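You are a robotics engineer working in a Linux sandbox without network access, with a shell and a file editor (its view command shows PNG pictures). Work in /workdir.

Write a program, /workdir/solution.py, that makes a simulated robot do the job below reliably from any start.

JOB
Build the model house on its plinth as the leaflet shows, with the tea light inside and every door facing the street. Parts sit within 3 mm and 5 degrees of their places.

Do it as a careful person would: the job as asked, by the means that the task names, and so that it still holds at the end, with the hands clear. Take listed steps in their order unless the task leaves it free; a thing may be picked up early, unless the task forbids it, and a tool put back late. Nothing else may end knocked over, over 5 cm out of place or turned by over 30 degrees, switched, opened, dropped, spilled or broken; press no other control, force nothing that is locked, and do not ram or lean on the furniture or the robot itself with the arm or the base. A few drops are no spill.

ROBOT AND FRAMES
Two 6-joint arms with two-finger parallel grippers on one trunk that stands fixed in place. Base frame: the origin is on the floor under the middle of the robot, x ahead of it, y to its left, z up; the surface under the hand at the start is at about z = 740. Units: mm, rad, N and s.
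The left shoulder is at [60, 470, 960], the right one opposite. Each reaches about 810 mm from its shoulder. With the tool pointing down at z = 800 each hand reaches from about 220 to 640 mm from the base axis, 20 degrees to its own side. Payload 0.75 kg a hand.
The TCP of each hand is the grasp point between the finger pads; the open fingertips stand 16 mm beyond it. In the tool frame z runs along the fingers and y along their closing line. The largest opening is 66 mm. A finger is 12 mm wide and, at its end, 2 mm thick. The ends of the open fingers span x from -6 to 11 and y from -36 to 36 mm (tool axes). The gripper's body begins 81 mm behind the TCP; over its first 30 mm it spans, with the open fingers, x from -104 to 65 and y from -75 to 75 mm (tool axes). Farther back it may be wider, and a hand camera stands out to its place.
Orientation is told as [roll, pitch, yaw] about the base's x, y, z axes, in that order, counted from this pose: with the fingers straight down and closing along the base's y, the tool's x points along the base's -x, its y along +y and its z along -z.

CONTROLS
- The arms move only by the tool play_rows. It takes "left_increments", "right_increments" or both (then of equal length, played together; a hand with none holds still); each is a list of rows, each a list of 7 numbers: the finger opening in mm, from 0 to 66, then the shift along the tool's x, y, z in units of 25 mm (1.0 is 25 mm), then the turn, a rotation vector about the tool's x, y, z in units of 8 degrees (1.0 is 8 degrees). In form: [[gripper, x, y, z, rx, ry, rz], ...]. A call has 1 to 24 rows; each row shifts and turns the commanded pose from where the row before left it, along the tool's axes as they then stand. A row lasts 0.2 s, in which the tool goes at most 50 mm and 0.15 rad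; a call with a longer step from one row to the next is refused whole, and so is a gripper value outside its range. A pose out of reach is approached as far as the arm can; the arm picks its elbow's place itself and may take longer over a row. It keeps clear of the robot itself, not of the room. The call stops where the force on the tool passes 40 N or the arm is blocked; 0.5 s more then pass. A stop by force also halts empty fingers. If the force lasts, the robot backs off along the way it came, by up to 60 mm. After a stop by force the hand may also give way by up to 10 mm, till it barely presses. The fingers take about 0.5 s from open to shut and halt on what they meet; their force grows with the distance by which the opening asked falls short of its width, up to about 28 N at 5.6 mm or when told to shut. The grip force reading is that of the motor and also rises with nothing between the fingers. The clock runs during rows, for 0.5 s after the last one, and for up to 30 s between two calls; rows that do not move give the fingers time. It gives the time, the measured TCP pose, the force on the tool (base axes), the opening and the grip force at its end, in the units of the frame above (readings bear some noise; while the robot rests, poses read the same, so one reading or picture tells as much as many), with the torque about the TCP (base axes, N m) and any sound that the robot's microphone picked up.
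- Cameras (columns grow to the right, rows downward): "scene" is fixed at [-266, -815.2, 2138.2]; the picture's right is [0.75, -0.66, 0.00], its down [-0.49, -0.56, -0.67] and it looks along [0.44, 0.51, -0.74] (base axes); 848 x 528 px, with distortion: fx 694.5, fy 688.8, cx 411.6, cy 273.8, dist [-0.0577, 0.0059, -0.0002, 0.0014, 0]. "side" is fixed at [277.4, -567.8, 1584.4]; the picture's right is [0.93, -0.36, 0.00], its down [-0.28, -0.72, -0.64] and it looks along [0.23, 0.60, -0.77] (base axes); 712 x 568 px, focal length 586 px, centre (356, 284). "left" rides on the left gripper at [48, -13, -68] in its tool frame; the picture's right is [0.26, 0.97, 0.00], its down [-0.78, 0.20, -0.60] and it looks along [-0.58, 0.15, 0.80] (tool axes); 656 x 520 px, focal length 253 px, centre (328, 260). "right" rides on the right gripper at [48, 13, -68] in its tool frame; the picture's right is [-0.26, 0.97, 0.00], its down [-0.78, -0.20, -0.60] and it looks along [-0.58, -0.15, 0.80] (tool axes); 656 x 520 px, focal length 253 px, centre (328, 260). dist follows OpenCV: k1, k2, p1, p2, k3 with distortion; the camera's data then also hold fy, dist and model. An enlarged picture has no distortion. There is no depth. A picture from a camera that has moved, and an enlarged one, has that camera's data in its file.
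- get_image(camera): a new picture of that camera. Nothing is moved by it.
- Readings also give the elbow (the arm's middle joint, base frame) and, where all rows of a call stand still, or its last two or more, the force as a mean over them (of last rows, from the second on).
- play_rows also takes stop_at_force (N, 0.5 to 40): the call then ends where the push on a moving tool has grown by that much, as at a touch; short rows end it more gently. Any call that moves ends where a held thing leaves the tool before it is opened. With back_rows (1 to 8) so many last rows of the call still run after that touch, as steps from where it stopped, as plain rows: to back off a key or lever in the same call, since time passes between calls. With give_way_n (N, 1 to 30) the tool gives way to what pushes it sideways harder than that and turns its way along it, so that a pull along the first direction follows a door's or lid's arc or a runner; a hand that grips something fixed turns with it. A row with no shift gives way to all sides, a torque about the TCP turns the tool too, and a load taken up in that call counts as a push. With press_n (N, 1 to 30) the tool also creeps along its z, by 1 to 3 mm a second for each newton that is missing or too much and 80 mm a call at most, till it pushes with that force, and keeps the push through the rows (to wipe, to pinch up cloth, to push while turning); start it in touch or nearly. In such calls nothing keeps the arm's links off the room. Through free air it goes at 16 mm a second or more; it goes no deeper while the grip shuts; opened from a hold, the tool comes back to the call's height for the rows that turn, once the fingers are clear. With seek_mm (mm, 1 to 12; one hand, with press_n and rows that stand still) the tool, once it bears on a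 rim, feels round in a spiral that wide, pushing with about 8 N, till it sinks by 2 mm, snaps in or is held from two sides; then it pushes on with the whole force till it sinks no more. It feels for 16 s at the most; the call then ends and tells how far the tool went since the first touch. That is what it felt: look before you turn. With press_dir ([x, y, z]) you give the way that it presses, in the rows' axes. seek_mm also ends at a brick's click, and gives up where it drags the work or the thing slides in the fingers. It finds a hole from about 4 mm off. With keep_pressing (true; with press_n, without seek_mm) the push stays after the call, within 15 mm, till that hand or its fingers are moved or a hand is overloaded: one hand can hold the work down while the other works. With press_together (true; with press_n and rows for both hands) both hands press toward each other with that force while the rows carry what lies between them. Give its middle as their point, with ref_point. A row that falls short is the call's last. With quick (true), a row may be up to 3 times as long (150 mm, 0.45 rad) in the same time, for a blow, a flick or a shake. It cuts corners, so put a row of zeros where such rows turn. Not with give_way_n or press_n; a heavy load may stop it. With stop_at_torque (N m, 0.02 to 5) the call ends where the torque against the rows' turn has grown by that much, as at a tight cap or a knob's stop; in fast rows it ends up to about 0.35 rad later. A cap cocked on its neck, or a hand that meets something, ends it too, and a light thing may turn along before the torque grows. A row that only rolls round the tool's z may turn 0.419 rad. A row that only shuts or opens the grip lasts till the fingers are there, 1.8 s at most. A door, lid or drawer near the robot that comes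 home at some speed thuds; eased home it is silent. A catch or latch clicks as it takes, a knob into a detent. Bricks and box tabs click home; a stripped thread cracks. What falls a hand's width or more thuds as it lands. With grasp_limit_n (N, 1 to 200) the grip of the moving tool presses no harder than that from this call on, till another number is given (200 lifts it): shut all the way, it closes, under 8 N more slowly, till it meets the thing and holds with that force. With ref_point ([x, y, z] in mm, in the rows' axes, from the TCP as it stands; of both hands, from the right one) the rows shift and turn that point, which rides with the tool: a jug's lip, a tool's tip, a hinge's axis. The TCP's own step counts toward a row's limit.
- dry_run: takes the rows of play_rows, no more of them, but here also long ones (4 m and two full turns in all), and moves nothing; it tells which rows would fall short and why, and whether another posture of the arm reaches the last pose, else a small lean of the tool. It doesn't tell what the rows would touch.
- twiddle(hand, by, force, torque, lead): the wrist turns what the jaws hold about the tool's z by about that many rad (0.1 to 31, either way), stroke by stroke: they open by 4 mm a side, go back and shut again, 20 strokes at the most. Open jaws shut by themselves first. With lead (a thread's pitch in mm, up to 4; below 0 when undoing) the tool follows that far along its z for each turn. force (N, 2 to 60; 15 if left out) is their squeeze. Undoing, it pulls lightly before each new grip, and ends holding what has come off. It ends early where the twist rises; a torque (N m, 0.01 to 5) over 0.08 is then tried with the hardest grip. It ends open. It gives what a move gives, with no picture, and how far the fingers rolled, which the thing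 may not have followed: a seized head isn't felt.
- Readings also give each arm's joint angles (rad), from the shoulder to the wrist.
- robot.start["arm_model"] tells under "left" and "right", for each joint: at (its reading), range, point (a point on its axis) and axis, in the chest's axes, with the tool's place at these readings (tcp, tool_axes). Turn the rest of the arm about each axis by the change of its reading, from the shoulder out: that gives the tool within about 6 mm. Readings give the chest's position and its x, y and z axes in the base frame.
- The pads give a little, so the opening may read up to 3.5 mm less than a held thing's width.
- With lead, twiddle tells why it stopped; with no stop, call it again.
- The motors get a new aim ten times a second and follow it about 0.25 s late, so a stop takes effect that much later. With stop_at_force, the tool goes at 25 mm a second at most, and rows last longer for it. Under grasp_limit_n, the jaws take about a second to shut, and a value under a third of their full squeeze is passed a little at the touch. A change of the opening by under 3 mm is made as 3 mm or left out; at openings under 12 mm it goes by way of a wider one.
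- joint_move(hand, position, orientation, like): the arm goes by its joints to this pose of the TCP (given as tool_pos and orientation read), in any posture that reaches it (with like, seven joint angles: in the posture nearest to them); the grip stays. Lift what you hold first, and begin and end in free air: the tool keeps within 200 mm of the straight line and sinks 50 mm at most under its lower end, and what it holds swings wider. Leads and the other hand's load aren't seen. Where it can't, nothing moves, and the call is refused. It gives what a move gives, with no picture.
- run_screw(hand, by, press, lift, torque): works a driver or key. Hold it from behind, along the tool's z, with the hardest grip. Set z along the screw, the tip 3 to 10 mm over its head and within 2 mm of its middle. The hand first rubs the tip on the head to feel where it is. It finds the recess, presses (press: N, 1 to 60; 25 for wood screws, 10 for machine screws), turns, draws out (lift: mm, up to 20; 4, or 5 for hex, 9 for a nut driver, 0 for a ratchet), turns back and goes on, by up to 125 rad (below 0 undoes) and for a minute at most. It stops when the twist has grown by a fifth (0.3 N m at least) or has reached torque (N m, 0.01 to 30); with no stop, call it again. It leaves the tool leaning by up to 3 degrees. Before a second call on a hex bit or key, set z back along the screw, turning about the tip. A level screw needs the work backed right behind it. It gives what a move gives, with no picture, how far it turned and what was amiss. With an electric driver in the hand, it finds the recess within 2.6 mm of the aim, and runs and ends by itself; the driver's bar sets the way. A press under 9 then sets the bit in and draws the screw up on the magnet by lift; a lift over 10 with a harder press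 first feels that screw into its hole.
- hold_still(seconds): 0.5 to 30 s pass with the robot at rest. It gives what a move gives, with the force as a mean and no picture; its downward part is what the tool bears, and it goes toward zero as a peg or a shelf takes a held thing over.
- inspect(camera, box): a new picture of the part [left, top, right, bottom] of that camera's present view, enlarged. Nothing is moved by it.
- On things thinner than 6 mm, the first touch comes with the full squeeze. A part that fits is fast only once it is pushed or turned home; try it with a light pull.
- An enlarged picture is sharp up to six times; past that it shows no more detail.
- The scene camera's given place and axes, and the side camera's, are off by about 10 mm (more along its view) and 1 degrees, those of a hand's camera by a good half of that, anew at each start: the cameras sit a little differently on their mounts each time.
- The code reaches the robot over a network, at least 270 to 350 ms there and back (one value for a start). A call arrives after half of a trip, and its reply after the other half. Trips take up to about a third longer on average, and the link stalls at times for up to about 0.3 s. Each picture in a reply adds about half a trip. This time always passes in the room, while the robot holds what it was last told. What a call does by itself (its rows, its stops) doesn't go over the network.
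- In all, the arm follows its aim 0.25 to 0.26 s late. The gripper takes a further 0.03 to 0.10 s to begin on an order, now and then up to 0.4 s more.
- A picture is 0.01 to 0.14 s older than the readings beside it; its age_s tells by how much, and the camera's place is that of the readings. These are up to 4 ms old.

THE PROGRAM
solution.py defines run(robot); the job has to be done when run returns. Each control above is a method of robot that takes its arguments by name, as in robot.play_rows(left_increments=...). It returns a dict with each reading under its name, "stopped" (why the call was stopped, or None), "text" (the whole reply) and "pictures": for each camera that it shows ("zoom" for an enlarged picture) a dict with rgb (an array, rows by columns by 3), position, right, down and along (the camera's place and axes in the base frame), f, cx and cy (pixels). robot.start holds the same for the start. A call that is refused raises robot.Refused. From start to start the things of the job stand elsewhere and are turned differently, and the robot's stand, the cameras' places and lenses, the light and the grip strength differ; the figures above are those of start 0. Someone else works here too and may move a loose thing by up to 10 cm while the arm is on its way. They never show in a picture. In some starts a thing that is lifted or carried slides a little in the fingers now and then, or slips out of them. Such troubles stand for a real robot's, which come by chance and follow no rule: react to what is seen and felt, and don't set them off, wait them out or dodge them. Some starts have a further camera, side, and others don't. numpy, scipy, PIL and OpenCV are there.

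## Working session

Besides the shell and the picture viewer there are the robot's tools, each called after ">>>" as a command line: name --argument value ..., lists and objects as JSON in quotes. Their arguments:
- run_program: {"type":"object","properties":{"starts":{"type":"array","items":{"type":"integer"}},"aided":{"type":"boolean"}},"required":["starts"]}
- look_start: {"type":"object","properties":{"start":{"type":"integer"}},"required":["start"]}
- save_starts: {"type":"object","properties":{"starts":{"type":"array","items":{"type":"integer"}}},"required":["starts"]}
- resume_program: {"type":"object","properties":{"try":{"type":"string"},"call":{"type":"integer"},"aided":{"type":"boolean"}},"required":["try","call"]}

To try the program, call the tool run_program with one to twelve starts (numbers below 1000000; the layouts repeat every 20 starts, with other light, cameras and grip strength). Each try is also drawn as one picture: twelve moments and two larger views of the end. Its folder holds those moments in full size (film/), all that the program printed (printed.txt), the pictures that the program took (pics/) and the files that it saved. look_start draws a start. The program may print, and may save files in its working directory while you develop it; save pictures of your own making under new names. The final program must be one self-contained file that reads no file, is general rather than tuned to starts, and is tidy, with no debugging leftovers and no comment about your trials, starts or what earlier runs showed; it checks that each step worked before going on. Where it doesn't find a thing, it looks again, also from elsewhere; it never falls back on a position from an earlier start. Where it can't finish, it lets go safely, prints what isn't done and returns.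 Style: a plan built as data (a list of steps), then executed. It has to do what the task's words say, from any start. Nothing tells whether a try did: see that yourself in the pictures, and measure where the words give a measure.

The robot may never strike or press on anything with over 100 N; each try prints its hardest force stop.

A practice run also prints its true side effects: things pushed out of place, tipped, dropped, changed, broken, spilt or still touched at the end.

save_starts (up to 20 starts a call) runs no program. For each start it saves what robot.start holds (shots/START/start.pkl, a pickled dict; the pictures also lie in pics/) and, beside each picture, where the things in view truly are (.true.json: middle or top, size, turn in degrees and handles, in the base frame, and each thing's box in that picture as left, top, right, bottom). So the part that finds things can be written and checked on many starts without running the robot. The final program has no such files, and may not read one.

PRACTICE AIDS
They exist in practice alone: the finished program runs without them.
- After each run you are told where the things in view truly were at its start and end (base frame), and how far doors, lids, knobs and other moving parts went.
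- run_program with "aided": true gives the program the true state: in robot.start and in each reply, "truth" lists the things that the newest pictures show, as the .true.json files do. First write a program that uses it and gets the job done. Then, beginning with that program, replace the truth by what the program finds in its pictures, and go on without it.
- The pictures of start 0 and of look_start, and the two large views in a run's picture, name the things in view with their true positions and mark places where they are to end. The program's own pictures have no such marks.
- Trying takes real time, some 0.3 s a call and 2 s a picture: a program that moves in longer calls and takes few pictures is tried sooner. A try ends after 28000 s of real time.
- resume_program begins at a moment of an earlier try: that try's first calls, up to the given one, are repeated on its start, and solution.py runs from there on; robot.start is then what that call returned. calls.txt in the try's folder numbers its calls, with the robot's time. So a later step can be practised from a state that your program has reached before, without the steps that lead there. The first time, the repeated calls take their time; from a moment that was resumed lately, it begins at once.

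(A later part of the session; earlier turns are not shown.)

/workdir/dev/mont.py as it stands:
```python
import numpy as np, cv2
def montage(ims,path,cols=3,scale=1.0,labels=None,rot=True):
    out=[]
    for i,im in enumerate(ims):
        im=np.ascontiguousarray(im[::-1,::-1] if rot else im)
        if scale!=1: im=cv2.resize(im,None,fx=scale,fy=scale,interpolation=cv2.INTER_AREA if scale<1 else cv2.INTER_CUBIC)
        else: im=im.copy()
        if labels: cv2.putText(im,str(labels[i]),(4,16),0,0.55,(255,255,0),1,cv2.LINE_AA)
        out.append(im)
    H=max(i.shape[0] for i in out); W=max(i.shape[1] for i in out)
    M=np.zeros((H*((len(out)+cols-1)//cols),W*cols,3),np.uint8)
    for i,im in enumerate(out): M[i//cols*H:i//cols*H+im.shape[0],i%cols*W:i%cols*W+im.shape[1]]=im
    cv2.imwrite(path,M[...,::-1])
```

```bash
cd /workdir && cat src/i_plan.py src/j_steps.py src/k_build.py
```

```text
# ----------------------------------------------------------------------------------------------
# Planning how a part gets to its place: with which arm and grasp, and by way of which resting places
# ----------------------------------------------------------------------------------------------

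STANDOFF, LEAST_ROOM, ROOM_ENOUGH, REGRASP_COST = 65.0, 1.2, 6.0, 8.0
SKEWS = np.array([0, -8, 8, -16, 16, -24, 24]) * DEG
STAGES = (-205, 15), (-190, -105), (-200, 125), (-220, -205), (-220, 230), (-220, -305), (-220, 330)
Grasp = namedtuple("Grasp", "tool width cost")
Transfer = namedtuple("Transfer", "arm grasp skew pose final cost")


def backed(tool, distance=STANDOFF):
    """The tool drawn back from a grasp: against its fingers and upward, never sideways."""
    way = 0.6 * Z - tool[:3, 2]
    return shift(*distance * unit(way - tool[:3, 1] * (way @ tool[:3, 1]))) @ tool


def skewed(tools, skew):
    """The tool poses turned about the upright through their pads. Closing then turns the part into line."""
    turned, pads = turn(2, skew) @ tools, tools[..., :3, :] @ [*PAD, 1]
    turned[..., :3, 3] += pads - turned[..., :3, :] @ [*PAD, 1]
    return turned


@cache
def grasps_of(name):
    """The tool poses, in the part's frame, in which only the pads touch it and it does not block the camera."""
    part, grasps = Thing(name, np.eye(4)), []
    for pinch in part.kind.pinches:
        cloud = gripper_cloud(pinch.width + 4, EITHER_CAMERA)
        for closing, angle in itertools.product((pinch.axis, -pinch.axis), range(0, 360, 10)):
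            fingers = Z if abs(closing[2]) < 0.9 else X
            pads = frame(pinch.point, np.column_stack([np.cross(closing, fingers), closing, fingers]))
            tool = pads @ turn(1, angle * DEG) @ shift(*-PAD)
            sight = distance_to(part.kind.solids, apply(tool, EITHER_CAMERA)).min()
            if sight > 25 and clearance(cloud, [tool], [part], table=False) > 1:
                grasps.append(Grasp(tool, pinch.width, pinch.cost + max(0, 55 - sight) / 5))
    return grasps


def best_opening(arm, tool, width, part, others):
    """The room that the fingers have on their way to or from a grasp, and the opening that gives the most."""
    way = [tool, backed(tool, 12), backed(tool, 35), backed(tool)]
    shut = clearance(arm.bare_cloud(width), [tool], others, ROOM_ENOUGH)
    options = []
    for opening in np.minimum(width + np.array([24, 16, 11, 7]), WIDEST) if shut >= LEAST_ROOM else ():
        room = clearance(arm.bare_cloud(opening), way, [part, *others], ROOM_ENOUGH)
        options.append((min(room, shut), round(room), -opening))
    room, _, opening = max(options, default=(shut, 0, -min(width + 7, WIDEST)))
    return room, -opening


def posture_costs(arm, tools, margin=0.015):
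    """How awkward the tool poses are for the arm; infinite where it cannot take them."""
    joints = arm.link.joints_for(tools)
    shoulder, elbow, forearm, wrist = (joints[..., joint] for joint in (1, 2, 3, 4))
    costs = (30 * np.maximum(shoulder - 1.1, 0) + 12 * np.maximum(1.1 - elbow, 0) + 12 * np.maximum(0.55 - wrist, 0)
             + 0.5 * forearm ** 2 + 2 * (1 + tools[..., 2, 2]) + 0.05 * joints[..., 5] ** 2)
    palm = np.concatenate([PALM_POINTS[::9], FINGER[-1]])
    lowest = (tools[..., 2, :3] @ palm.T).min(-1) + tools[..., 2, 3]
    return np.where(workable(joints, margin) & (lowest > TABLE_HEIGHT), costs, np.inf)


def resting_places(site, part, stages=STAGES):
    """Poses on the free table in front of the plinth in which the part would stay put."""
    others, poses = site.obstacles(but=part), []
    spots = [shift(x, y, -PLINTH_HEIGHT) for x, y in stages]
    disc = np.concatenate([circle(share * part.shape.radius, 4) for share in (0.1, 0.4, 0.7, 1)])
    spots = [spot for spot in site.plinth.pose @ spots
             if clearance((disc, np.zeros(len(disc))), [spot], others, table=False) > 15]
    for up in part.kind.ups:
        stance = lying(part.kind, up)
        size = np.ptp(apply(stance, part.shape.corners), axis=0)
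        if size[2] < 3 * size[:2].min():
            poses += [spot @ turn(2, yaw * DEG) @ stance for spot in spots[:3] for yaw in range(0, 360, 20)]
    return poses


def plan_transfer(site, part, goals, ignored=()):
    """The first move of the cheapest way to bring the part to one of the goals, or None.

    Reach is worked out for every pose and grasp; room is checked only along the way that seems best.
    """
    grasps, arms = grasps_of(part.name), list(site.arms.values())
    others = [thing for thing in site.obstacles(but=part) if thing not in ignored]
    poses = np.array([*[part.pose] * len(SKEWS), *goals, *resting_places(site, part)])
    rows = np.arange(len(poses))
    is_start, is_goal = rows < len(SKEWS), (rows >= len(SKEWS)) & (rows < len(SKEWS) + len(goals))
    tools = poses[:, None] @ np.array([grasp.tool for grasp in grasps])
    tools[is_start] = [skewed(tools[0], skew) for skew in SKEWS]
    costs = np.hstack([posture_costs(arm, tools) + [grasp.cost / 2 for grasp in grasps] for arm in arms])
    costs[is_goal] += np.hstack([posture_costs(arm, tools[is_goal], 0.035) for arm in arms])
    costs[is_start] += 25 * np.abs(SKEWS[:, None])
    costs[~is_start] += 2 * (1 - poses[~is_start, 2, 2, None])
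    for tool in part.failed_grasps:
        costs += 2 * np.tile([np.linalg.norm(grasp.tool[:3, :3] - tool[:3, :3]) < 0.5 for grasp in grasps], len(arms))
    checked = set()
    while True:
        way, total = cheapest_way(costs, is_start, is_goal)
        fresh = {(row, column) for start, column, end in way for row in (start, end)} - checked
        if not fresh:
            break
        for row, column in fresh:
            arm, index = arms[column // len(grasps)], column % len(grasps)
            tool, room = tools[row, index], 0
            if workable(arm.link.joints_for(np.array([backed(tool), shift(z=40) @ tool]))).all():
                room = best_opening(arm, tool, grasps[index].width, Thing(part.name, poses[row]), others)[0]
            costs[row, column] += 8 / room - 8 / ROOM_ENOUGH if room >= LEAST_ROOM else np.inf
        checked |= fresh
    if not way:
        return None
    start, column, end = way[0]
    return Transfer(arms[column // len(grasps)], grasps[column % len(grasps)], SKEWS[start], poses[end],
                    is_goal[end], total)


def cheapest_way(costs, is_start, is_goal):
    """Up to three moves (row from, column, row to) from a start row to a goal row, and their cost."""
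    usable = np.flatnonzero(np.isfinite(costs).any(0))
    costs, levels = costs[:, usable], [np.where(is_goal, 0, np.inf)]
    for _ in range(3):
        onward = (costs + levels[-1][:, None])[~is_start].min(0) + REGRASP_COST
        levels.append(np.where(is_goal, 0, (costs + onward).min(1, initial=np.inf)))
    row, way = levels[-1][is_start].argmin(), []
    total = levels[-1][row]
    while np.isfinite(total) and not is_goal[row]:
        onward = costs + np.where(is_start, np.inf, levels[2 - len(way)])[:, None]
        column = (costs[row] + onward.min(0)).argmin()
        way.append((row, usable[column], onward[:, column].argmin()))
        row = way[-1][2]
    return way, total


def lies_over(thing, part, pose):
    """Whether the thing is in the way of lifting the part straight up from this pose."""
    spots = part.shape.spots[:500]
    way = [shift(z=height) @ pose for height in (5, 15, 30, 50)]
    return clearance((spots, np.zeros(len(spots))), way, [thing], table=False) < -1.5


def refuge(site, arm):
    """The best resting place for the part that the arm holds."""
    part, grip, width = arm.load
    poses = np.array(resting_places(site, part))
    tools = poses @ inv(grip)
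    costs = posture_costs(arm, tools) - 2 * poses[:, 2, 2]
    for index in np.argsort(costs)[:np.isfinite(costs).sum()]:
        if clearance(arm.bare_cloud(width + 7), [tools[index]], site.obstacles()) > 0.5:
            return poses[index]
    level = shift(*site.plinth.pose[:3] @ [*STAGES[0], -PLINTH_HEIGHT, 1]) @ frame((0, 0, 0), (arm.tool @ grip)[:3, :3])
    return shift(z=TABLE_HEIGHT - apply(level @ inv(grip), arm.cloud()[0])[:, 2].min()) @ level
# ----------------------------------------------------------------------------------------------
# The leaflet's steps
# ----------------------------------------------------------------------------------------------

# The part goes on an earlier one, at seat in that one's frame. It comes in from entry (counted from the seat),
# and is guided by what it goes into over the last depth mm.
Step = namedtuple("Step", "title part on seat entry depth push hidden_by", defaults=(1.0, None))
STEPS = [
    Step("tea light", "tea light", "plinth", HOUSE_SITE, (0, 0, 24), 5, hidden_by="shop"),
    Step("shop", "shop storey", "plinth", HOUSE_SITE, (0, 0, 24), 8),
    Step("lower floor", "floor", "shop", (0, 0, 40), (0, 0, 20), 6),
    Step("teal storey", "teal storey", "lower floor", (0, 0, 11), (0, 0, 24), 8),
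    Step("lower trough", "trough", "lower floor", (-52, 0, 11), (-6, 0, 26), 11, push=-1.0),
    Step("upper floor", "floor", "teal storey", (0, 0, 40), (0, 0, 20), 6),
    Step("pink storey", "pink storey", "upper floor", (0, 0, 11), (0, 0, 24), 8),
    Step("upper trough", "trough", "upper floor", (-52, 0, 11), (-6, 0, 26), 11, push=-1.0),
    Step("roof", "roof", "pink storey", (0, 0, 40), (0, 0, 20), 6),
    Step("stair hut", "hut", "roof", (BAY, 0, 11), (0, 0, 24), 8),
    Step("water tank", "tank", "roof", (-BAY, 0, 11), (-6, 0, 24), 8),
    Step("street lamp", "lamp", "plinth", LAMP_HOLE - 14 * Z, (0, 0, 30), 14),
]
# ----------------------------------------------------------------------------------------------
# Carrying the steps out
# ----------------------------------------------------------------------------------------------

MOVES_PER_STEP = 24
SECOND_AIMS = (0, 0), (0, 0), (1, 0), (0, 1), (-1, 0), (0, -1)
SEATED_WITHIN = spread((2.6, 2.6, 2.5), (3.5, 3.5, 4))


class Builder:
    def __init__(self, robot):
        self.arms = {hand: Arm(robot, hand) for hand in ("right", "left")}
        self.site = Site(self.arms)
        self.built, self.places, self.lost = {}, {}, []
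        self.working, self.house_in_doubt = self.arms["left"], False

    def loose_parts(self, name=None):
        return [part for part in self.site.parts if part not in self.built.values() and name in (None, part.name)]

    def open_steps(self):
        return [step for step in STEPS if step.title not in self.built]

    # -- Looking around

    def use(self, arm):
        """Parks the other arm, where it overlooks the table."""
        other = self.working
        if other not in (arm, None):
            pose = shift(330, other.side * 330, 1020) @ turn(2, -other.side * 35 * DEG) @ frame((0, 0, 0), FINGERS_DOWN)
            other.asked = WIDEST
            other.travel(other.link.joints_for(pose), self.site.obstacles())
        self.working = arm
        return arm

    def arm_near(self, place):
        aside = place[1] - self.site.plinth.middle[1]
        return self.use(self.working if self.working and abs(aside) < 60 else self.arms["left" if aside > 0 else "right"])

    def explore(self):
        """Finds the plinth, learns the arms' faults at it, and finds the parts on the boards beside it."""
        site, areas = self.site, []
        for arm in self.arms.values():
            site.calibrate(self.use(arm))
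            areas.append(site.survey(arm, apply(site.plinth.pose, [15, arm.side * 255, -PLINTH_HEIGHT]), 185))
        self.lost = [(name, None) for name in site.census([step.part for step in STEPS], areas)]
        for area in areas:
            site.census(["board"], [area])
        for lamp in self.loose_parts("lamp"):
            if lamp.pose[2, 2] > 0.98:
                site.note_holder(lamp, [view for area in areas for view in area.views])
        site.unexplored = []
        self.built["plinth"], self.places["plinth"] = site.plinth, site.plinth.pose
        for step in STEPS:
            self.places[step.title] = self.places[step.on] @ shift(*step.seat)

    def lose(self, part):
        self.site.parts.remove(part)
        self.lost.append((part.name, part.middle))

    def seek_lost(self, needed):
        """Looks for the lost parts where they were last and, if the needed one is among them, all over the table."""
        places = [(np.array([*last[:2], TABLE_HEIGHT]), 150) for _, last in self.lost if last is not None]
        everywhere = [(apply(self.site.plinth.pose, [x, y, -PLINTH_HEIGHT]), 170)
                      for x, y in ((0, 0), (15, -270), (-180, -150), (-180, 150), (15, 270))]
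        for index, (middle, half) in enumerate(places + everywhere):
            if self.lost and (index < len(places) or not self.loose_parts(needed)):
                area = self.site.survey(self.arm_near(middle), middle, half)
                self.lost = [(name, None) for name in self.site.census([name for name, _ in self.lost], [area])]

    def examine(self, part):
        """Makes sure from two sides how the part lies; it is lost if it is not there."""
        views = self.site.close_views(self.arm_near(part.middle), part.corners, part.pose[:3, 0])
        search = self.site.search(part, *views)
        seen = search.near(part.pose, spread(10, 15))
        if seen:
            part.pose = nearest_twin(part.kind, search.right_way_round(seen, 1.05).pose, part.pose)
            part.examined = True
        else:
            self.lose(part)

    def notice_changes(self):
        """Gives True if a loose part is seen to be gone from its place."""
        views = [arm.snap() for arm in self.arms.values()]
        gone = [part for part in self.loose_parts() if any(self.site.deserted(part, view) for view in views)]
        for part in gone:
            self.lose(part)
        return bool(gone)

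    # -- Checking the house

    def in_place(self, step, pose):
        place = self.places[step.title]
        return (np.abs(gap(nearest_twin(KINDS[step.part], pose, place), place)) < SEATED_WITHIN).all()

    def check_house(self):
        """Looks the house over. From the first part on that seems out of place, the steps count as open again."""
        done = [step for step in STEPS if step.title in self.built]
        points = np.concatenate([part.corners for part in self.built.values()])
        views = self.site.close_views(self.arm_near(self.site.plinth.middle), points, self.site.plinth.pose[:3, 0])
        sound = True
        for step in done:
            part = self.built[step.title]
            if step.hidden_by not in self.built:
                seen = self.site.search(part, *views).fitted(part.pose, spread(2, 2))
                sound = sound and seen.quality > CONVINCING - 0.08 and self.in_place(step, seen.pose)
            if not sound:
                self.built.pop(step.title).examined = False
        self.house_in_doubt = False

    # -- Picking up

    def pick(self, part, transfer):
        """Grasps and lifts the part. Gives False if a close look shows that things do not lie as was thought."""
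        arm, grasp, site = self.use(transfer.arm), transfer.grasp, self.site
        arm.asked = WIDEST
        arm.travel(arm.link.joints_for(backed(skewed(part.pose @ grasp.tool, transfer.skew))), site.obstacles())
        if self.notice_changes():
            return False
        seen = site.search(part, arm.snap(part.corners, 25)).near(part.pose, spread((8, 8, 4), (4, 4, 12)))
        if not seen or displacement(part.kind, seen.pose, part.pose) > 9:
            part.examined = False
            part.failed_grasps.append(grasp.tool)
            return False
        part.pose = nearest_twin(part.kind, seen.pose, part.pose)
        tool = skewed(part.pose @ grasp.tool, transfer.skew)
        room, arm.asked = best_opening(arm, tool, grasp.width, part, site.obstacles(but=part))
        if room < LEAST_ROOM / 2:
            return False
        part.examined = False
        arm.slide(backed(tool, 22))
        arm.settle(tool, np.clip(room / 2, 0.8, 1.5))
        arm.set_fingers(0)
        part.failed_grasps.append(grasp.tool)
        arm.load = Load(part, inv(skewed(arm.tool, -transfer.skew)) @ part.pose, grasp.width)
        site.parts.remove(part)
        if arm.holding:
            arm.slide(shift(z=40) @ arm.tool)
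        self.look_in_hand(arm)
        part.failed_grasps.pop()
        return True

    def look_in_hand(self, arm, around=()):
        """Corrects the grip from a picture of the held part and of the things around."""
        part, grip, _ = arm.load
        if not arm.holding:
            raise Mishap(f"the {part.name} is not in the hand")
        part.pose = arm.tool @ grip
        view = arm.snap(np.concatenate([part.corners, *(thing.corners for thing in around)]), 10)
        seen = self.site.search(part, view).near(part.pose, spread(7, 18))
        if not seen:
            raise Mishap(f"the {part.name} is not made out in the hand")
        part.pose = nearest_twin(part.kind, seen.pose, part.pose)
        arm.load = arm.load._replace(grip=inv(arm.link.tool(view.joints)) @ part.pose)
        return view

    # -- Putting down

    def require_room(self, arm, pose):
        """Makes sure that the part, as it sits in the hand now, can be put at this pose."""
        part, grip, width = arm.load
        tool = pose @ inv(grip)
        room = best_opening(arm, tool, width, Thing(part.name, pose), self.site.obstacles())[0]
        if room < -0.5 or not workable(arm.link.joints_for(tool), -0.01):
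            raise Mishap(f"the {part.name} sits badly in the hand")

    def bring(self, arm, pose):
        """Takes the held part over this pose, and straight down to it."""
        below = [thing.corners[:, 2].max() for thing in self.site.things if thing.name != "surround"
                 and np.linalg.norm((thing.middle - pose[:3, 3])[:2]) < 90]
        rise = max(0, max(below, default=0) + 15 - pose[2, 3])
        arm.travel(arm.link.joints_for(shift(z=rise + 8) @ pose @ inv(arm.load.grip)), self.site.obstacles())
        arm.carry_to(pose, 0, CAREFUL)

    def let_go(self, arm):
        """Opens the fingers as far as there is room, and draws back."""
        arm.relax()
        part, grip, width = arm.load
        part.pose, arm.load = arm.tool @ grip, None
        opening = best_opening(arm, arm.tool, width, part, self.site.obstacles())[1]
        self.site.parts.append(part)
        arm.set_fingers(opening)
        arm.glide(arm.link.joints_for(np.array([backed(arm.tool, 20), backed(arm.tool)])), CAREFUL)
        return part

    def set_down(self, arm, pose):
        self.require_room(arm, pose)
        self.bring(arm, shift(z=22) @ pose)
        self.look_in_hand(arm)
        arm.line_up(pose, 6, 3)
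        if arm.press(pose, 0.5) > 5:
            raise Mishap("the resting place is not free")
        self.let_go(arm).examined = True

    def seat(self, arm, step, twin):
        """Puts the held part in its place, looking afresh and trying again if it meets a rim."""
        place, support = self.places[step.title] @ twin, self.built[step.on]
        entry = shift(*self.site.plinth.pose[:3, :3] @ step.entry) @ place
        self.require_room(arm, place)
        self.bring(arm, entry)
        for aim in SECOND_AIMS:
            view = self.look_in_hand(arm, [support])
            self.require_room(arm, place)
            self.house_in_doubt = True
            goal = shift(*aim) @ self.as_reached(arm, view, support) @ inv(support.pose) @ place
            arm.line_up(goal, step.depth + 3.5, 0.8)
            if arm.press(goal, step.push) < 2.8:
                break
            arm.relax()
            arm.slide(shift(z=step.entry[2] - arm.offset(goal)[2]) @ arm.tool)
            arm.carry_to(entry, 0, CAREFUL)
        else:
            raise Mishap(f"the {step.title} does not go in")
        for _ in range(3):
            off = gap(arm.tool @ arm.load.grip, place)
            if np.hypot(*off[:2]) > 1.2 or abs(off[5]) > 1.2 * DEG:
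                arm.carry_to(place, off[2] - 0.5, touching=True)
        self.let_go(arm)

    def as_reached(self, arm, view, support):
        """Where the support is by the arm's own reckoning, going by the view of it and of the plinth."""
        reckoned, held = view.pose, arm.load.thing
        seen = [self.site.plinth]
        if support is not self.site.plinth:
            seen.append(Thing(support.name, support.pose).believe(spread((1.2, 1.2, 0.2), (0.2, 0.2, 1.5))))
        others = [held, *(thing for thing in self.site.parts if thing is not support)]
        view.believe(spread(1.0, 0.2))
        for reach in 2.5, 0.7:
            held.pose = view.pose @ inv(arm.link.true_mount) @ arm.load.grip
            fit([view], seen, others, reach, 0.2)
        return reckoned @ inv(view.pose) @ seen[-1].pose

    # -- One move

    def set_aside(self, parts):
        """The move that takes the first of these parts, for which there is one, out of the way."""
        for part in parts:
            transfer = plan_transfer(self.site, part, resting_places(self.site, part, STAGES[::-1]))
            if transfer:
                return part, transfer._replace(final=False)
        raise Mishap("no way is found to get at the part")

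    def next_move(self, step):
        """The part to move next for this step, and how: the step's own, or one that is in its way."""
        place, loose = self.places[step.title], self.loose_parts()
        goals = [place @ twin for twin in twins(KINDS[step.part])]
        for ignored in (), loose:
            plans = [(part, plan_transfer(self.site, part, goals, ignored)) for part in self.loose_parts(step.part)]
            part, transfer = min(plans, key=lambda plan: plan[1].cost if plan[1] else np.inf)
            if transfer:
                break
        else:
            part.examined = False
            raise Mishap(f"no way is found to move the {step.part}")
        others = [other for other in loose if other is not part]
        on_top = [other for other in others if lies_over(other, part, part.pose) or lies_over(other, part, place)]
        if on_top:
            return self.set_aside([max(on_top, key=lambda other: other.middle[2])])
        if not ignored:
            return part, transfer
        tools = [skewed(part.pose @ transfer.grasp.tool, transfer.skew), transfer.pose @ transfer.grasp.tool]
        cloud = transfer.arm.bare_cloud(transfer.grasp.width + 10)
        rooms = {other: clearance(cloud, [*tools, *map(backed, tools)], [other], table=False) for other in others}
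        return self.set_aside([other for other in sorted(rooms, key=rooms.get) if rooms[other] < ROOM_ENOUGH])

    def advance(self, step):
        """Ticks the step off if its part is seen to sit in its place; else makes one move toward that."""
        self.seek_lost(step.part)
        place = self.places[step.title]
        for part in sorted(self.loose_parts(step.part), key=lambda part: apart(part.pose, place)[0]):
            if not part.examined:
                self.examine(part)
            if part.examined and self.in_place(step, part.pose):
                part.pose, self.built[step.title], self.house_in_doubt = place, part, False
                return
        if self.house_in_doubt:
            self.check_house()
        if not self.loose_parts(step.part):
            raise Mishap(f"the {step.part} is not found")
        if step is not self.open_steps()[0] or any(last is not None for _, last in self.lost):
            return
        part, transfer = self.next_move(step)
        if not part.examined:
            self.examine(part)
        elif self.pick(part, transfer):
            if transfer.final:
                self.seat(transfer.arm, step, inv(place) @ transfer.pose)
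            else:
                self.set_down(transfer.arm, transfer.pose)

    def recover(self):
        """After a mishap: puts down what is still held, or notes where it was lost, and lifts the hand."""
        arm = self.working
        if arm.holding:
            part, grip, width = arm.load
            arm.slide(shift(z=30) @ arm.tool)
            pose = refuge(self.site, arm)
            self.bring(arm, shift(z=22) @ pose)
            arm.press(pose, 0.5)
            self.let_go(arm)
            return
        if arm.load:
            part, grip, width = arm.load
            part.pose, arm.load = arm.tool @ grip, None
            self.lost.append((part.name, part.middle))
            self.house_in_doubt |= np.linalg.norm((part.middle - self.site.plinth.middle)[:2]) < 150
            arm.set_fingers(max(arm.opening, width) + 6)
        arm.slide(backed(arm.tool, 50))

    # -- The whole job

    def attempt(self, action, *arguments):
        """Does the action, and sets things right if it goes wrong. Gives True if it went well."""
        for index, action in enumerate([partial(action, *arguments), *[self.recover] * 3]):
            try:
                action()
                return index == 0
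            except Mishap as mishap:
                print(f"Mishap: {mishap}.")
        return False

    def build(self):
        """Works through the steps in their order, and ends with a check of the whole house."""
        moves = {step.title: MOVES_PER_STEP for step in STEPS}
        while self.open_steps() and moves[self.open_steps()[0].title] > 0:
            step = self.open_steps()[0]
            moves[step.title] -= 1
            self.attempt(self.advance, step)
            if not self.open_steps():
                self.attempt(self.check_house)


def run(robot):
    builder = Builder(robot)
    if any(builder.attempt(builder.explore) for _ in range(2)):
        builder.build()
    builder.attempt(builder.use, None)
    undone = [step.title for step in builder.open_steps()]
    print(f"Not done: {', '.join(undone)}." if undone else "The house is built.")
```

```bash
cd /workdir && cat dev/log.py dev/lab.py dev/v2.py dev/v3.py dev/d3.py dev/p1.py dev/build.py
```

```text
import pickle, time, traceback, json
NOTES=open('notes.txt','w',buffering=1); np.set_printoptions(precision=1,suppress=True,linewidth=250)
LOGF=open('log.pkl','wb'); ST=dict(n=0,clock=0,pending=None,b=None,truth=None,view=0,quiet=0)
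def note(*a): print(f"[{ST['n']} {ST['clock']:.0f}s]",*a,file=NOTES)
def pack(v): return dict(pic=dict(rgb=v.rgb,f=v.f,cx=v.centre[0]+.5,cy=v.centre[1]+.5),pose=v.pose,seats=[s for _,s in v.screens],paving=v.paving,joints=v.joints)
def six(g): return f"{g[:3]} {g[3:]/DEG}"
def flush():
    if ST['pending']:
        v,d=ST['pending']; b=ST['b']; ST['pending']=None
        held=[a.load.thing for a in b.arms.values() if a.load]
        d.update(after=[(t.name,t.pose) for t in b.site.things+held],pose_after=v.pose); pickle.dump(d,LOGF); LOGF.flush()
class Spy:
    def __init__(s,r): s.r=r; s.start=r.start; s.Refused=r.Refused
    def __getattr__(s,n):
        def call(**k):
            flush(); rep=getattr(s.r,n)(**k); ST['n']+=1; ST['clock']=rep.get('clock',ST['clock']); ST['truth']=rep.get('truth'); ST['reply']=rep
            if rep.get('stopped') or 'out of reach' in rep['text']: note('STOP',rep.get('stopped'),rep['text'][:500].replace('\n',' '))
            elif 'sound' in rep['text'] or 'heard' in rep['text']: note('SOUND',[l for l in rep['text'].split('\n') if 'sound' in l or 'heard' in l])
            return rep
        return call
def hook(cls,name,after,before=None):
    f=getattr(cls,name)
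    def g(self,*a,**k):
        pre=before(self,*a,**k) if before else None; r=f(self,*a,**k); after(self,r,pre,*a,**k); return r
    setattr(cls,name,g)
def _snap(arm,v,pre,*a,**k):
    b=ST['b']; held=[x.load.thing for x in b.arms.values() if x.load]; ST['view']+=1
    ST['pending']=v,dict(pack(v),i=ST['view'],n=ST['n'],hand=arm.hand,before=[(t.name,t.pose) for t in b.site.things+held],truth=ST['truth'],faults=arm.link.faults,held=bool(held))
hook(Arm,'snap',_snap)
hook(Builder,'__init__',lambda s,r,p,*a: ST.update(b=s))
hook(Site,'calibrate',lambda s,r,p,a: note('cal',a.hand,np.array([apart(c,a.link.camera(q))[0] for q,c,w in a.link.sightings])))
def W(): return shift(548,-22,766)@inv(ST['b'].site.plinth.pose)
def where(t): P=W()@t.pose; return f"{apply(P,t.shape.middle)} y{heading(P)/DEG:.0f} t{np.degrees(np.arccos(np.clip(P[2,2],-1,1))):.0f}"
def _census(s,r,pre,names,areas):
    for t in s.things:
        if t not in pre: note('  found',t.name,where(t),f'{t.colour:.2f}/{t.edges:.2f}')
    if r: note('  MISSING',r)
hook(Site,'census',_census,lambda s,*a: s.things)
def _move(s,r,pre,step):
    t,tr=r; f=lambda T:f"{np.degrees(np.arccos(-T[2,2])):.0f}{'^' if T[2,0]>0 else 'v'}"
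    note('PLAN',step.title,':',t.name,where(t),tr.arm.hand,f'w{tr.grasp.width} at',(tr.grasp.tool@[*PAD,1])[:3],f(t.pose@tr.grasp.tool),f(tr.pose@tr.grasp.tool),f'skew {tr.skew/DEG:.0f} cost {tr.cost:.0f}','FINAL' if tr.final else (W()@tr.pose)[:3,3])
hook(Builder,'next_move',_move)
hook(Search,'near',lambda s,r,p,pose,d: note(f" view{ST['view']}",s.name,f'{r.colour:.2f}/{r.edges:.2f} moved '+six(gap(nearest_twin(s.kind,r.pose,pose),pose)) if r else 'NOT SEEN'))
hook(Search,'right_way_round',lambda s,r,p,t,l=1: l>1 and r is not t and note('  TURNED',six(gap(r.pose,t.pose)),r.merit/t.merit))
def _slide(a,r,pre,goal,pace=CAREFUL,touching=False):
    if pace==GENTLE:
        g=a.load.grip if a.load else np.eye(4); note('   slide',gap(goal@g,pre@g)[:3],'miss',six(gap(a.tool@g,goal@g)),'F',ST['reply'][a.hand+'_contact_force'],'lag',(a.joints-a.command)*1e3)
hook(Arm,'slide',_slide,lambda a,*x,**k:a.tool)
hook(Arm,'set_fingers',lambda a,r,p,o: note('  fingers',round(o,1),'->',a.opening))
hook(Arm,'press',lambda a,r,p,pose,push: note('  pressed',a.offset(pose)))
hook(Builder,'as_reached',lambda s,r,p,arm,v,sup: note('  support',six(gap(sup.pose,p)),'reckoned',six(gap(r,sup.pose))),lambda s,arm,v,sup:sup.pose)
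def _inplace(s,r,pre,step,pose):
    g=gap(nearest_twin(KINDS[step.part],pose,s.places[step.title]),s.places[step.title])
    if np.linalg.norm(g[:3])<30: note(' IN PLACE' if r else ' NOT IN PLACE',step.title,six(g))
hook(Builder,'in_place',_inplace)
hook(Builder,'check_house',lambda s,r,p: note(' CHECKED house, open:',[t.title for t in s.open_steps()][:1],f"view{ST['view']}"))
hook(Builder,'lose',lambda s,r,p,part: note(' LOSE',part.name,where(part),f"view{ST['view']}"))
_print=print
def print(*a,**k):
    if not k: note('PRINT',*a)
    _print(*a,**k)
_run=run
def run(robot):
    t=time.process_time()
    try: _run(Spy(robot))
    except Exception as e: note(traceback.format_exc()); _print('CRASH',repr(e)[:200])
    flush(); note('cpu',time.process_time()-t)
from common import *
load('a_','b_','c_','d_','e_','f_','g_','h_','i_','j_',g=globals())
NAMES={'flower trough':'trough','balcony floor':'floor','roof terrace':'roof','stair hut':'hut','water tank':'tank','street lamp':'lamp','storey board':'board','balcony board':'board'}
def truth(s):
    T={}
    for f in sorted(glob.glob(f'/workdir/shots/{s%20}/pics/*.true.json')):
        for t in json.load(open(f))['things']: T[(t['name'],tuple(t['centre']))]=t
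    out=[]
    for t in T.values():
        n=NAMES.get(t['name'],t['name'])
        if n not in KINDS: continue
        k=KINDS[n]; c=np.array(t['centre']); mid=k.shape.middle.copy()
        if n=='floor': mid[2]=11.75
        if n in('hut','tank','trough'): mid[2]=t['size'][2]/2
        if n=='board': c[2]=744
        th=Thing(n,shift(*c)@turn(2,(t['yaw']+90)*DEG)@shift(*-mid)); th.tilt=t.get('tilt',0); th.centre=c; out.append(th)
        if n=='lamp': h=Thing('holder',th.pose@shift(z=-2)); h.tilt=0; h.centre=h.middle; out.append(h)
    return out
def mkview(link,p):
    v=View(p['pic'],link.camera(p['joints']),screens=[(FINGER_SCREEN,inv(link.true_mount)@s) for s in finger_seats(p['opening'])]); v.joints=p['joints']; v.h=p['h']; v.tag=p['tag']; return v
PL=shift(548,-22,766)
def unpack(p):
    v=View(p['pic'],p['pose'],screens=[(FINGER_SCREEN,s) for s in p['seats']],paving=p['paving']); v.joints=p['joints']; return v
KIT=['shop storey','teal storey','pink storey','trough','trough','tea light','hut','tank','lamp','roof','floor','floor']
def overlay(v,things,k=1):
    return draw(v,[Outline(v,t,things) for t in things if t.name not in('surround','unexplored')],k)
def views_of(run):
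    out={}
    with open(f'/workdir/runs/{run}/log.pkl','rb') as f:
        while True:
            try: d=pickle.load(f)
            except EOFError: break
            if 'pic' in d: out[d['i']]=d
    return out
def things_of(d,key='after'): return [Thing(n,p) for n,p in d[key]]
def plot(series,w=260,h=200,title=''):
    im=np.full((h,w,3),255,np.uint8); xs=np.concatenate([s[0] for s in series]); ys=np.concatenate([s[1] for s in series])
    x0,x1,y0,y1=xs.min(),xs.max()+1e-9,ys.min(),ys.max()+1e-9
    cols=[(200,0,0),(0,150,0),(0,0,220),(0,160,200),(180,0,180),(120,120,0)]
    for (x,y),c in zip(series,cols*3):
        p=np.column_stack([10+(np.array(x)-x0)/(x1-x0)*(w-20),h-10-(np.array(y)-y0)/(y1-y0)*(h-40)]).astype(np.int32)
        cv2.polylines(im,[p],False,c,1,cv2.LINE_AA)
        for u in p: cv2.circle(im,tuple(map(int,u)),1,c,-1)
    cv2.putText(im,f'{title} x{x0:.0f}..{x1:.0f} y{y0:.0f}..{y1:.0f}',(2,14),0,0.42,(0,0,0),1,cv2.LINE_AA); return im
from lab import *
import sys
# usage: run:i,i,i ... ; env K=before|after|none
ims=[]; key=os.environ.get('K','after')
for a in sys.argv[1:]:
    run,idx=a.split(':'); V=views_of(run)
    for i in idx.split(','):
        d=V[int(i)]; v=unpack(d)
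        if key=='after': v.pose=d['pose_after']
        im=v.rgb.copy() if key=='none' else overlay(v,things_of(d,key))
        im=np.ascontiguousarray(im); cv2.putText(im,f'{run[-7:]} {i}',(4,18),0,0.6,(255,255,0),2); ims.append(im)
n=int(os.environ.get('N',3)); w=int(os.environ.get('W',520)); h=w*520//656
ims=[cv2.resize(i,(w,h),interpolation=cv2.INTER_AREA) for i in ims]
while len(ims)%n: ims.append(ims[0]*0)
cv2.imwrite('/tmp/m.png',np.vstack([np.hstack(ims[i:i+n]) for i in range(0,len(ims),n)])[...,::-1])
from lab import *
V=views_of(sys.argv[1]); last={}
for i,d in V.items():
    out=[]
    for t in d['truth'] or []:
        c=t['centre']
        if abs(c[1]+22)<8 and 495<c[0]<600:
            key=(t['name'],round(c[2]/30)); val=(int(c[0]),int(c[1]),int(c[2]),int(t['yaw']),t.get('tilt'))
            if last.get(key)!=val and not (d['held'] and key not in last): out.append(f"{t['name'][:6]}{val}".replace(' ',''))
            last[key]=val
    if out: print(i,*out)
print({t['name']:t.get('size') for d in V.values() for t in d['truth'] or []})
from lab import *
for d in sys.argv[1:]:
    s=int(d.split('start')[1]); pl,A,F=pickle.load(open(f'runs/{d}/log.pkl','rb')); T=truth(s); W=PL@inv(pl); t0=time.time()
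    site=Site({}); site.plinth=Thing('plinth',pl); site.fixtures=[site.plinth,Thing('surround',pl)]
    areas=[Area([unpack(p) for p in V],lo,hi) for V,lo,hi in A]
    m=site.census(KIT,areas)+site.census(['board']*2,areas); out=[]
    for t in site.things[2:]:
        P=W@t.pose; mid=apply(P,t.shape.middle); tr=min([x for x in T if x.name==t.name],key=lambda x:np.linalg.norm(x.middle-mid))
        dd=displacement(t.kind,P,tr.pose); tilt=np.degrees(np.arccos(P[2,2]))
        bad=np.linalg.norm(mid-tr.centre)>4 or abs(tilt-tr.tilt)>5 or (tr.tilt<3 and dd>6)
        out.append(f'{t.name[:5]} {t.colour:.2f}/{t.edges:.2f}'+(f' BAD({mid-tr.centre} d{dd:.0f} tilt {tilt:.0f}/{tr.tilt})' if bad else ''))
    print(s,f'{time.time()-t0:.0f}s missing',m,', '.join(out))
    montage([overlay(v,site.things) for a in areas for v in a.views],f'/tmp/c{s}.png',3,1,rot=False)
from lab import *
st=pickle.load(open('shots/0/start.pkl','rb'))
class R: start=st
def scene(s):
    T=truth(s); site=Site({h:Arm(R,h) for h in('right','left')}); site.unexplored=[]; site.plinth=Thing('plinth',PL)
    site.fixtures=[site.plinth,Thing('surround',PL)]+[t for t in T if t.name in('board','holder')]; site.parts=[t for t in T if t.kind.pinches]
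    for t in site.parts:
        if t.tilt>60: t.pose=shift(*t.centre)@turn(2,heading(t.pose))@turn(1,np.pi/2)@shift(*-t.shape.middle)
        elif t.tilt>3:
            b=min([x for x in T if x.name=='board'],key=lambda b:abs(b.middle[1]-t.middle[1])); d=(t.middle-b.middle)/[105,130,1e9]; o=np.eye(3)[np.abs(d).argmax()]*np.sign(d[np.abs(d).argmax()])
            t.pose=shift(*t.middle)@nudged(np.eye(4),np.r_[0,0,0,np.cross(Z,o)*t.tilt*DEG])@shift(*-t.middle)@t.pose
    import os
    if os.path.exists(f'dev/scene{s}.pkl'): site.parts=[Thing(*x) for x in pickle.load(open(f'dev/scene{s}.pkl','rb'))]
    return site
if __name__=='__main__':
  for s in map(int,sys.argv[1:]):
    site=scene(s); built={'plinth':site.plinth}; out=[]; t0=time.time()
    for step in STEPS:
        goal=built[step.on].pose@shift(*step.seat); loose=[t for t in site.parts if t.name==step.part and t not in built.values()]
        if not loose: out.append(step.part+':absent'); t=Thing(step.part,goal); site.parts.append(t); built[step.title]=t; continue
        P=[(plan_transfer(site,t,[goal@w for w in twins(t.kind)]),t) for t in loose]; tr,t=min(P,key=lambda p:p[0].cost if p[0] else 1e9); txt=step.part[:4]+(f'{tr.cost:.0f}' if tr else '')
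        while tr:
            a,b=t.pose@tr.grasp.tool,tr.pose@tr.grasp.tool; f=lambda T:f"{np.degrees(np.arccos(-T[2,2])):.0f}{'^' if T[2,0]>0 else 'v'}"
            txt+=f' {tr.arm.hand[0].upper()}{tr.grasp.width:.0f}:{f(a)}'+(f'~{tr.skew/DEG:.0f}' if tr.skew else '')+(f'>{f(b)}' if f(a)!=f(b) else ''); t.pose=tr.pose
            if tr.final: break
            tr=plan_transfer(site,t,[goal@w for w in twins(t.kind)])
        else: txt+=' NONE'
        t.pose=goal; built[step.title]=t; out.append(txt)
    print(s,f'{time.time()-t0:.0f}s',' | '.join(out),flush=True)
import glob,sys
files=sorted(glob.glob('/workdir/src/*.py'))+['/workdir/dev/'+a for a in sys.argv[1:]]
open('/workdir/solution.py','w').write('\n\n'.join(open(f).read() for f in files))
```

```bash
cd /workdir && cat dev/n1.py dev/common.py; grep -h "view" runs/012_start10/notes.txt | head -70
```

```text
from lab import *
# deserted statistics on unzoomed notice_changes views
for run in sys.argv[1:]:
    V=views_of(run)
    for i,d in V.items():
        e=V.get(i+1); 
        if d['pic']['f']>280 or d['held'] or i<17: continue
        if not ((e and e['n']==d['n']+1 and e['hand']!=d['hand']) or (V[i-1]['n']==d['n']-1 and V[i-1]['hand']!=d['hand'])): continue
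        v=unpack(d); T=things_of(d,'before'); out=[]
        for part in T:
            if not part.kind.pinches: continue
            shape,bare=part.shape,[MATERIALS.index(n) for n in ('table','wood')]
            spots,mat=apply(part.pose,shape.spots[:600]),shape.spot_materials[:600]
            shown=v.sees(spots,T)&~np.isin(mat,[*bare,MATERIALS.index('steel')])
            c,r=np.rint(v.project(spots[shown])[0]).astype(int).T
            if len(c)<10: continue
            isbare=(EVIDENCE[bare].max(0)[v.codes]>0.5).astype(np.uint8); own=EVIDENCE[mat[shown],v.codes[r,c]]<0
            f=[(cv2.erode(isbare,np.ones((k,k),np.uint8))[r,c].astype(bool)&own).mean() for k in (1,3,5)]
            if f[0]>0.22: out.append(f"{part.name}:{len(c)} {f[0]:.2f}/{f[1]:.2f}/{f[2]:.2f}")
        if out: print(run[-2:],i,d['hand'],out)
import os
import sys,glob,pickle,json,time
sys.path.insert(0,'/workdir/dev')
def load(*names,g=None):
    for n in names:
        for f in sorted(glob.glob(f'/workdir/src/{n}*.py')): exec(compile(open(f).read(),f,'exec'),g)
from mont import montage
import numpy as np, cv2
np.set_printoptions(precision=2,suppress=True,linewidth=200)
def campose(pic):
    U,_,V=np.linalg.svd(np.column_stack([pic['right'],pic['down'],pic['along']])); T=np.eye(4); T[:3,:3]=U@V; T[:3,3]=pic['position']; return T
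def draw(view,outs,k=1):
    im=cv2.resize(view.rgb,None,fx=k,fy=k,interpolation=cv2.INTER_CUBIC) if k!=1 else view.rgb.copy()
    for o in outs:
        if o.view is not view: continue
        sup=getattr(o,'support',np.ones(len(o.index)))
        for u,s in zip(o.place(),sup):
            u=(u+0.5)*k-0.5
            cv2.circle(im,(int(round(u[0]*16)),int(round(u[1]*16))),18,(0,255,0) if s>0.5 else (255,0,255),-1,cv2.LINE_AA,4)
    return im
[47 180s]  view18 tea light 0.80/0.83 moved [-0.2  0.4  0.3] [ 0.8 -0.1  0. ]
[50 187s]  LOSE lamp [ 623.2 -346.5  811.7] y-0 t0 view20
[63 227s]  view26 tea light 0.95/0.82 moved [-0.   0.1 -0.2] [0.1 0.1 0. ]
[69 238s]  view27 tea light 0.92/0.81 moved [ 0.2 -0.   0.2] [ 0.5 -0.2  0. ]
[72 244s]  view28 tea light 0.93/0.78 moved [-0.7 -0.9 -0.1] [ 1.5 -0.4  0. ]
[82 259s]  view29 tea light 0.94/0.78 moved [ 0.2 -0.8 -0.3] [ 0.  -0.6 -0. ]
[95 290s]  view31 tea light 0.92/0.83 moved [-1.1 -0.1  0.9] [-0.2  0.   0. ]
[99 297s]  view33 shop storey 0.87/0.85 moved [-0.4 -0.6  0.3] [-0.3  0.1 -0.1]
[102 307s]  LOSE lamp [ 623.2 -346.5  811.6] y5 t0 view35
[114 343s]  LOSE teal storey [591.6 242.9 771. ] y10 t0 view40
[114 343s]  LOSE lamp [ 623.4 -346.5  811.4] y4 t0 view40
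[133 404s]  LOSE lamp [ 623.2 -346.6  811.9] y-168 t0 view48
[145 441s]  LOSE lamp [ 623.4 -346.5  811.4] y5 t0 view53
[157 477s]  LOSE lamp [ 623.5 -346.6  811.4] y-153 t0 view58
[169 513s]  LOSE lamp [ 623.4 -346.5  811.5] y72 t0 view63
[181 549s]  LOSE lamp [ 623.3 -346.6  811.7] y-179 t0 view68
[193 585s]  LOSE lamp [ 623.3 -346.6  811.4] y-177 t0 view73
[205 621s]  LOSE lamp [ 623.3 -346.6  811.7] y7 t0 view78
[218 657s]  view84 shop storey 0.97/0.85 moved [ 0.   0.1 -0.1] [ 0.2 -0.1  0.1]
[224 668s]  view85 shop storey 0.97/0.71 moved [-0.  -1.3 -1.1] [ 1.2 -0.6  1.9]
[227 673s]  view86 shop storey 0.99/0.72 moved [ 0.1 -0.1 -0.4] [-0.2 -0.1 -0.3]
[240 696s]  view89 shop storey 0.59/0.84 moved [-3.1  3.1 -0.5] [ 0.5  0.1 -1.4]
[246 707s]  view90 shop storey 0.56/0.83 moved [ 1.2 -0.7  1.1] [-0.1 -0.1 -0.3]
[250 725s]  view91 shop storey 0.70/0.80 moved [-1.   1.  -0.9] [-0.   0.1 -0. ]
[268 772s]  view93 shop storey 0.74/0.83 moved [-0.8  1.2 -2. ] [-0.4  0.5  0.3]
[274 803s]  view95 floor 0.76/0.74 moved [ 1.1  0.6 -1.9] [-0.1 -0.3 -0.2]
[280 832s]  view97 floor 0.78/0.80 moved [ 1.5 -0.2 -2.2] [-0.2  0.1  0.3]
[284 840s]  view100 floor 0.84/0.75 moved [-0.2 -0.1 -0.1] [ 0.  -0.  -0.1]
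[290 851s]  view101 floor 0.66/0.74 moved [ 0.3 -0.2  0.3] [ 0.  -0.4 -0.3]
[293 856s]  view102 floor 0.62/0.75 moved [-0.8  1.2 -0.7] [-0.3  0.1 -0. ]
[307 890s]  view104 floor 0.77/0.77 moved [-0.6 -0.6 -2.1] [-0.2  0.2 -0.8]
[313 917s]  view106 teal storey 0.89/0.86 moved [ 0.4 -0.3 -0.5] [-0.3  0.1  0. ]
[317 927s]  view109 teal storey 0.61/0.82 moved [-0.6 -0.1  0.3] [-0.1  0.3  0. ]
[323 938s]  view110 teal storey 0.80/0.84 moved [-0.1 -0.3 -0. ] [ 0.   0.2 -0. ]
[326 945s]  view111 teal storey 0.96/0.84 moved [ 0.  -0.7 -0.5] [ 0.1  0.  -0. ]
[337 964s]  view114 teal storey 0.95/0.84 moved [-0.3  0.  -1.3] [0.1 0.2 0. ]
[345 978s]  view115 teal storey 0.94/0.83 moved [-0.4 -0.   0.5] [ 0.   0.1 -0.1]
[349 996s]  view116 teal storey 0.94/0.82 moved [-0.4  1.3 -0.7] [ 0. -0.  0.]
[357 1007s]  view117 teal storey 0.94/0.83 moved [-0.7  0.2 -1. ] [-0.1 -0.1  0. ]
[365 1020s]  view118 teal storey 0.94/0.83 moved [-0.8  1.2 -0.8] [ 0.1 -0.1  0. ]
[385 1065s]  view120 teal storey 0.87/0.82 moved [ 0.2  1.2 -2.8] [ 0.1  0.3 -0. ]
[391 1091s]  view122 trough 0.69/0.83 moved [-0.5  0.7  3. ] [-1.  -0.9 -0.2]
[397 1119s]  view124 trough 0.76/0.82 moved [-1.1  0.7  3.6] [-0.6 -1.3 -0.1]
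[401 1134s]  view127 trough 0.78/0.82 moved [-0.4 -1.4 -0.2] [-0.2 -0.  -0. ]
[408 1146s]  view128 trough 0.75/0.82 moved [-0.4 -1.2  1. ] [-0.6  0.5 -0.1]
[411 1152s]  view129 trough 0.48/0.82 moved [ 0.2 -0.4 -0.2] [-0.   0.1 -0.1]
[423 1177s]  view132 trough 0.68/0.82 moved [ 0.9 -2.6 -0.3] [-0.1 -0.1  0.4]
[429 1187s]  view133 trough 0.53/0.79 moved [ 0.8  0.4 -0.4] [-0.8 -1.6 -0.5]
[433 1201s]  view134 trough 0.54/0.82 moved [-0.1  1.4 -0.8] [ 0.3 -0.8  0.3]
[446 1220s]  view135 trough 0.40/0.82 moved [-0.5  1.4 -0.5] [0.7 0.  0.3]
[456 1237s]  view136 trough 0.34/0.73 moved [-1.1 -4.3  3.9] [-16.1  -0.7  -1.7]
[471 1277s]  view138 trough 0.70/0.83 moved [ 6.3 -1.3 -9. ] [0.2 0.1 1.4]
[476 1293s]  CHECKED house, open: ['lower trough'] view140
[481 1312s]  view143 trough 0.70/0.83 moved [ 0.5  1.  -0.3] [ 0.4 -0.3 -0.1]
[488 1324s]  view144 trough 0.60/0.83 moved [-0.3  0.2 -0.9] [ 0.4 -0.3 -0.7]
[492 1339s]  view145 trough 0.37/0.81 moved [-1.8  0.2  0.1] [-2.6  2.4 -0.9]
[502 1355s]  view146 trough 0.55/0.78 moved [-0.8  0.5 -0.5] [-1.6  0.6 -0.4]
[512 1371s]  view147 trough 0.64/0.82 moved [ 0.1  2.  -1.6] [ 3.6 -2.6  1.4]
[522 1387s]  view148 trough 0.41/0.78 moved [-0.5  3.4  0.2] [ 8.5 -0.8  1.8]
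[534 1407s]  view149 trough 0.46/0.82 moved [-0.7 -0.8 -1.6] [-6.2  0.6 -1.4]
[547 1429s]  view150 trough 0.47/0.82 moved [-0.9  1.  -0.8] [-1.7  0.1 -0.2]
[569 1476s]  view152 trough 0.65/0.79 moved [-2.1 -1.1 -0.6] [-0.2  0.8 -0. ]
[575 1498s]  CHECKED house, open: ['lower trough'] view154
[579 1513s]  view157 trough 0.68/0.81 moved [0.5 0.5 0.1] [ 0.1 -0.1 -0.1]
[586 1525s]  view158 trough 0.73/0.81 moved [ 0.4  0.5 -0.5] [-0.6  0.  -0.3]
[589 1530s]  view159 trough 0.75/0.78 moved [-1.   0.7 -0.2] [-1.   0.6 -0.7]
[599 1545s]  view160 trough 0.70/0.76 moved [-1.8  0.1 -0.2] [-1.9  2.  -1.2]
[606 1556s]  view161 trough 0.74/0.79 moved [ 0.   0.5 -0.9] [ 1.4 -2.4  0.8]
[613 1567s]  view162 trough 0.75/0.78 moved [-0.4  0.6 -0.4] [ 0.1 -0.4 -0.3]
[620 1578s]  view163 trough 0.75/0.79 moved [-0.5  0.9 -1.4] [ 0.6 -0.2  0.3]
```

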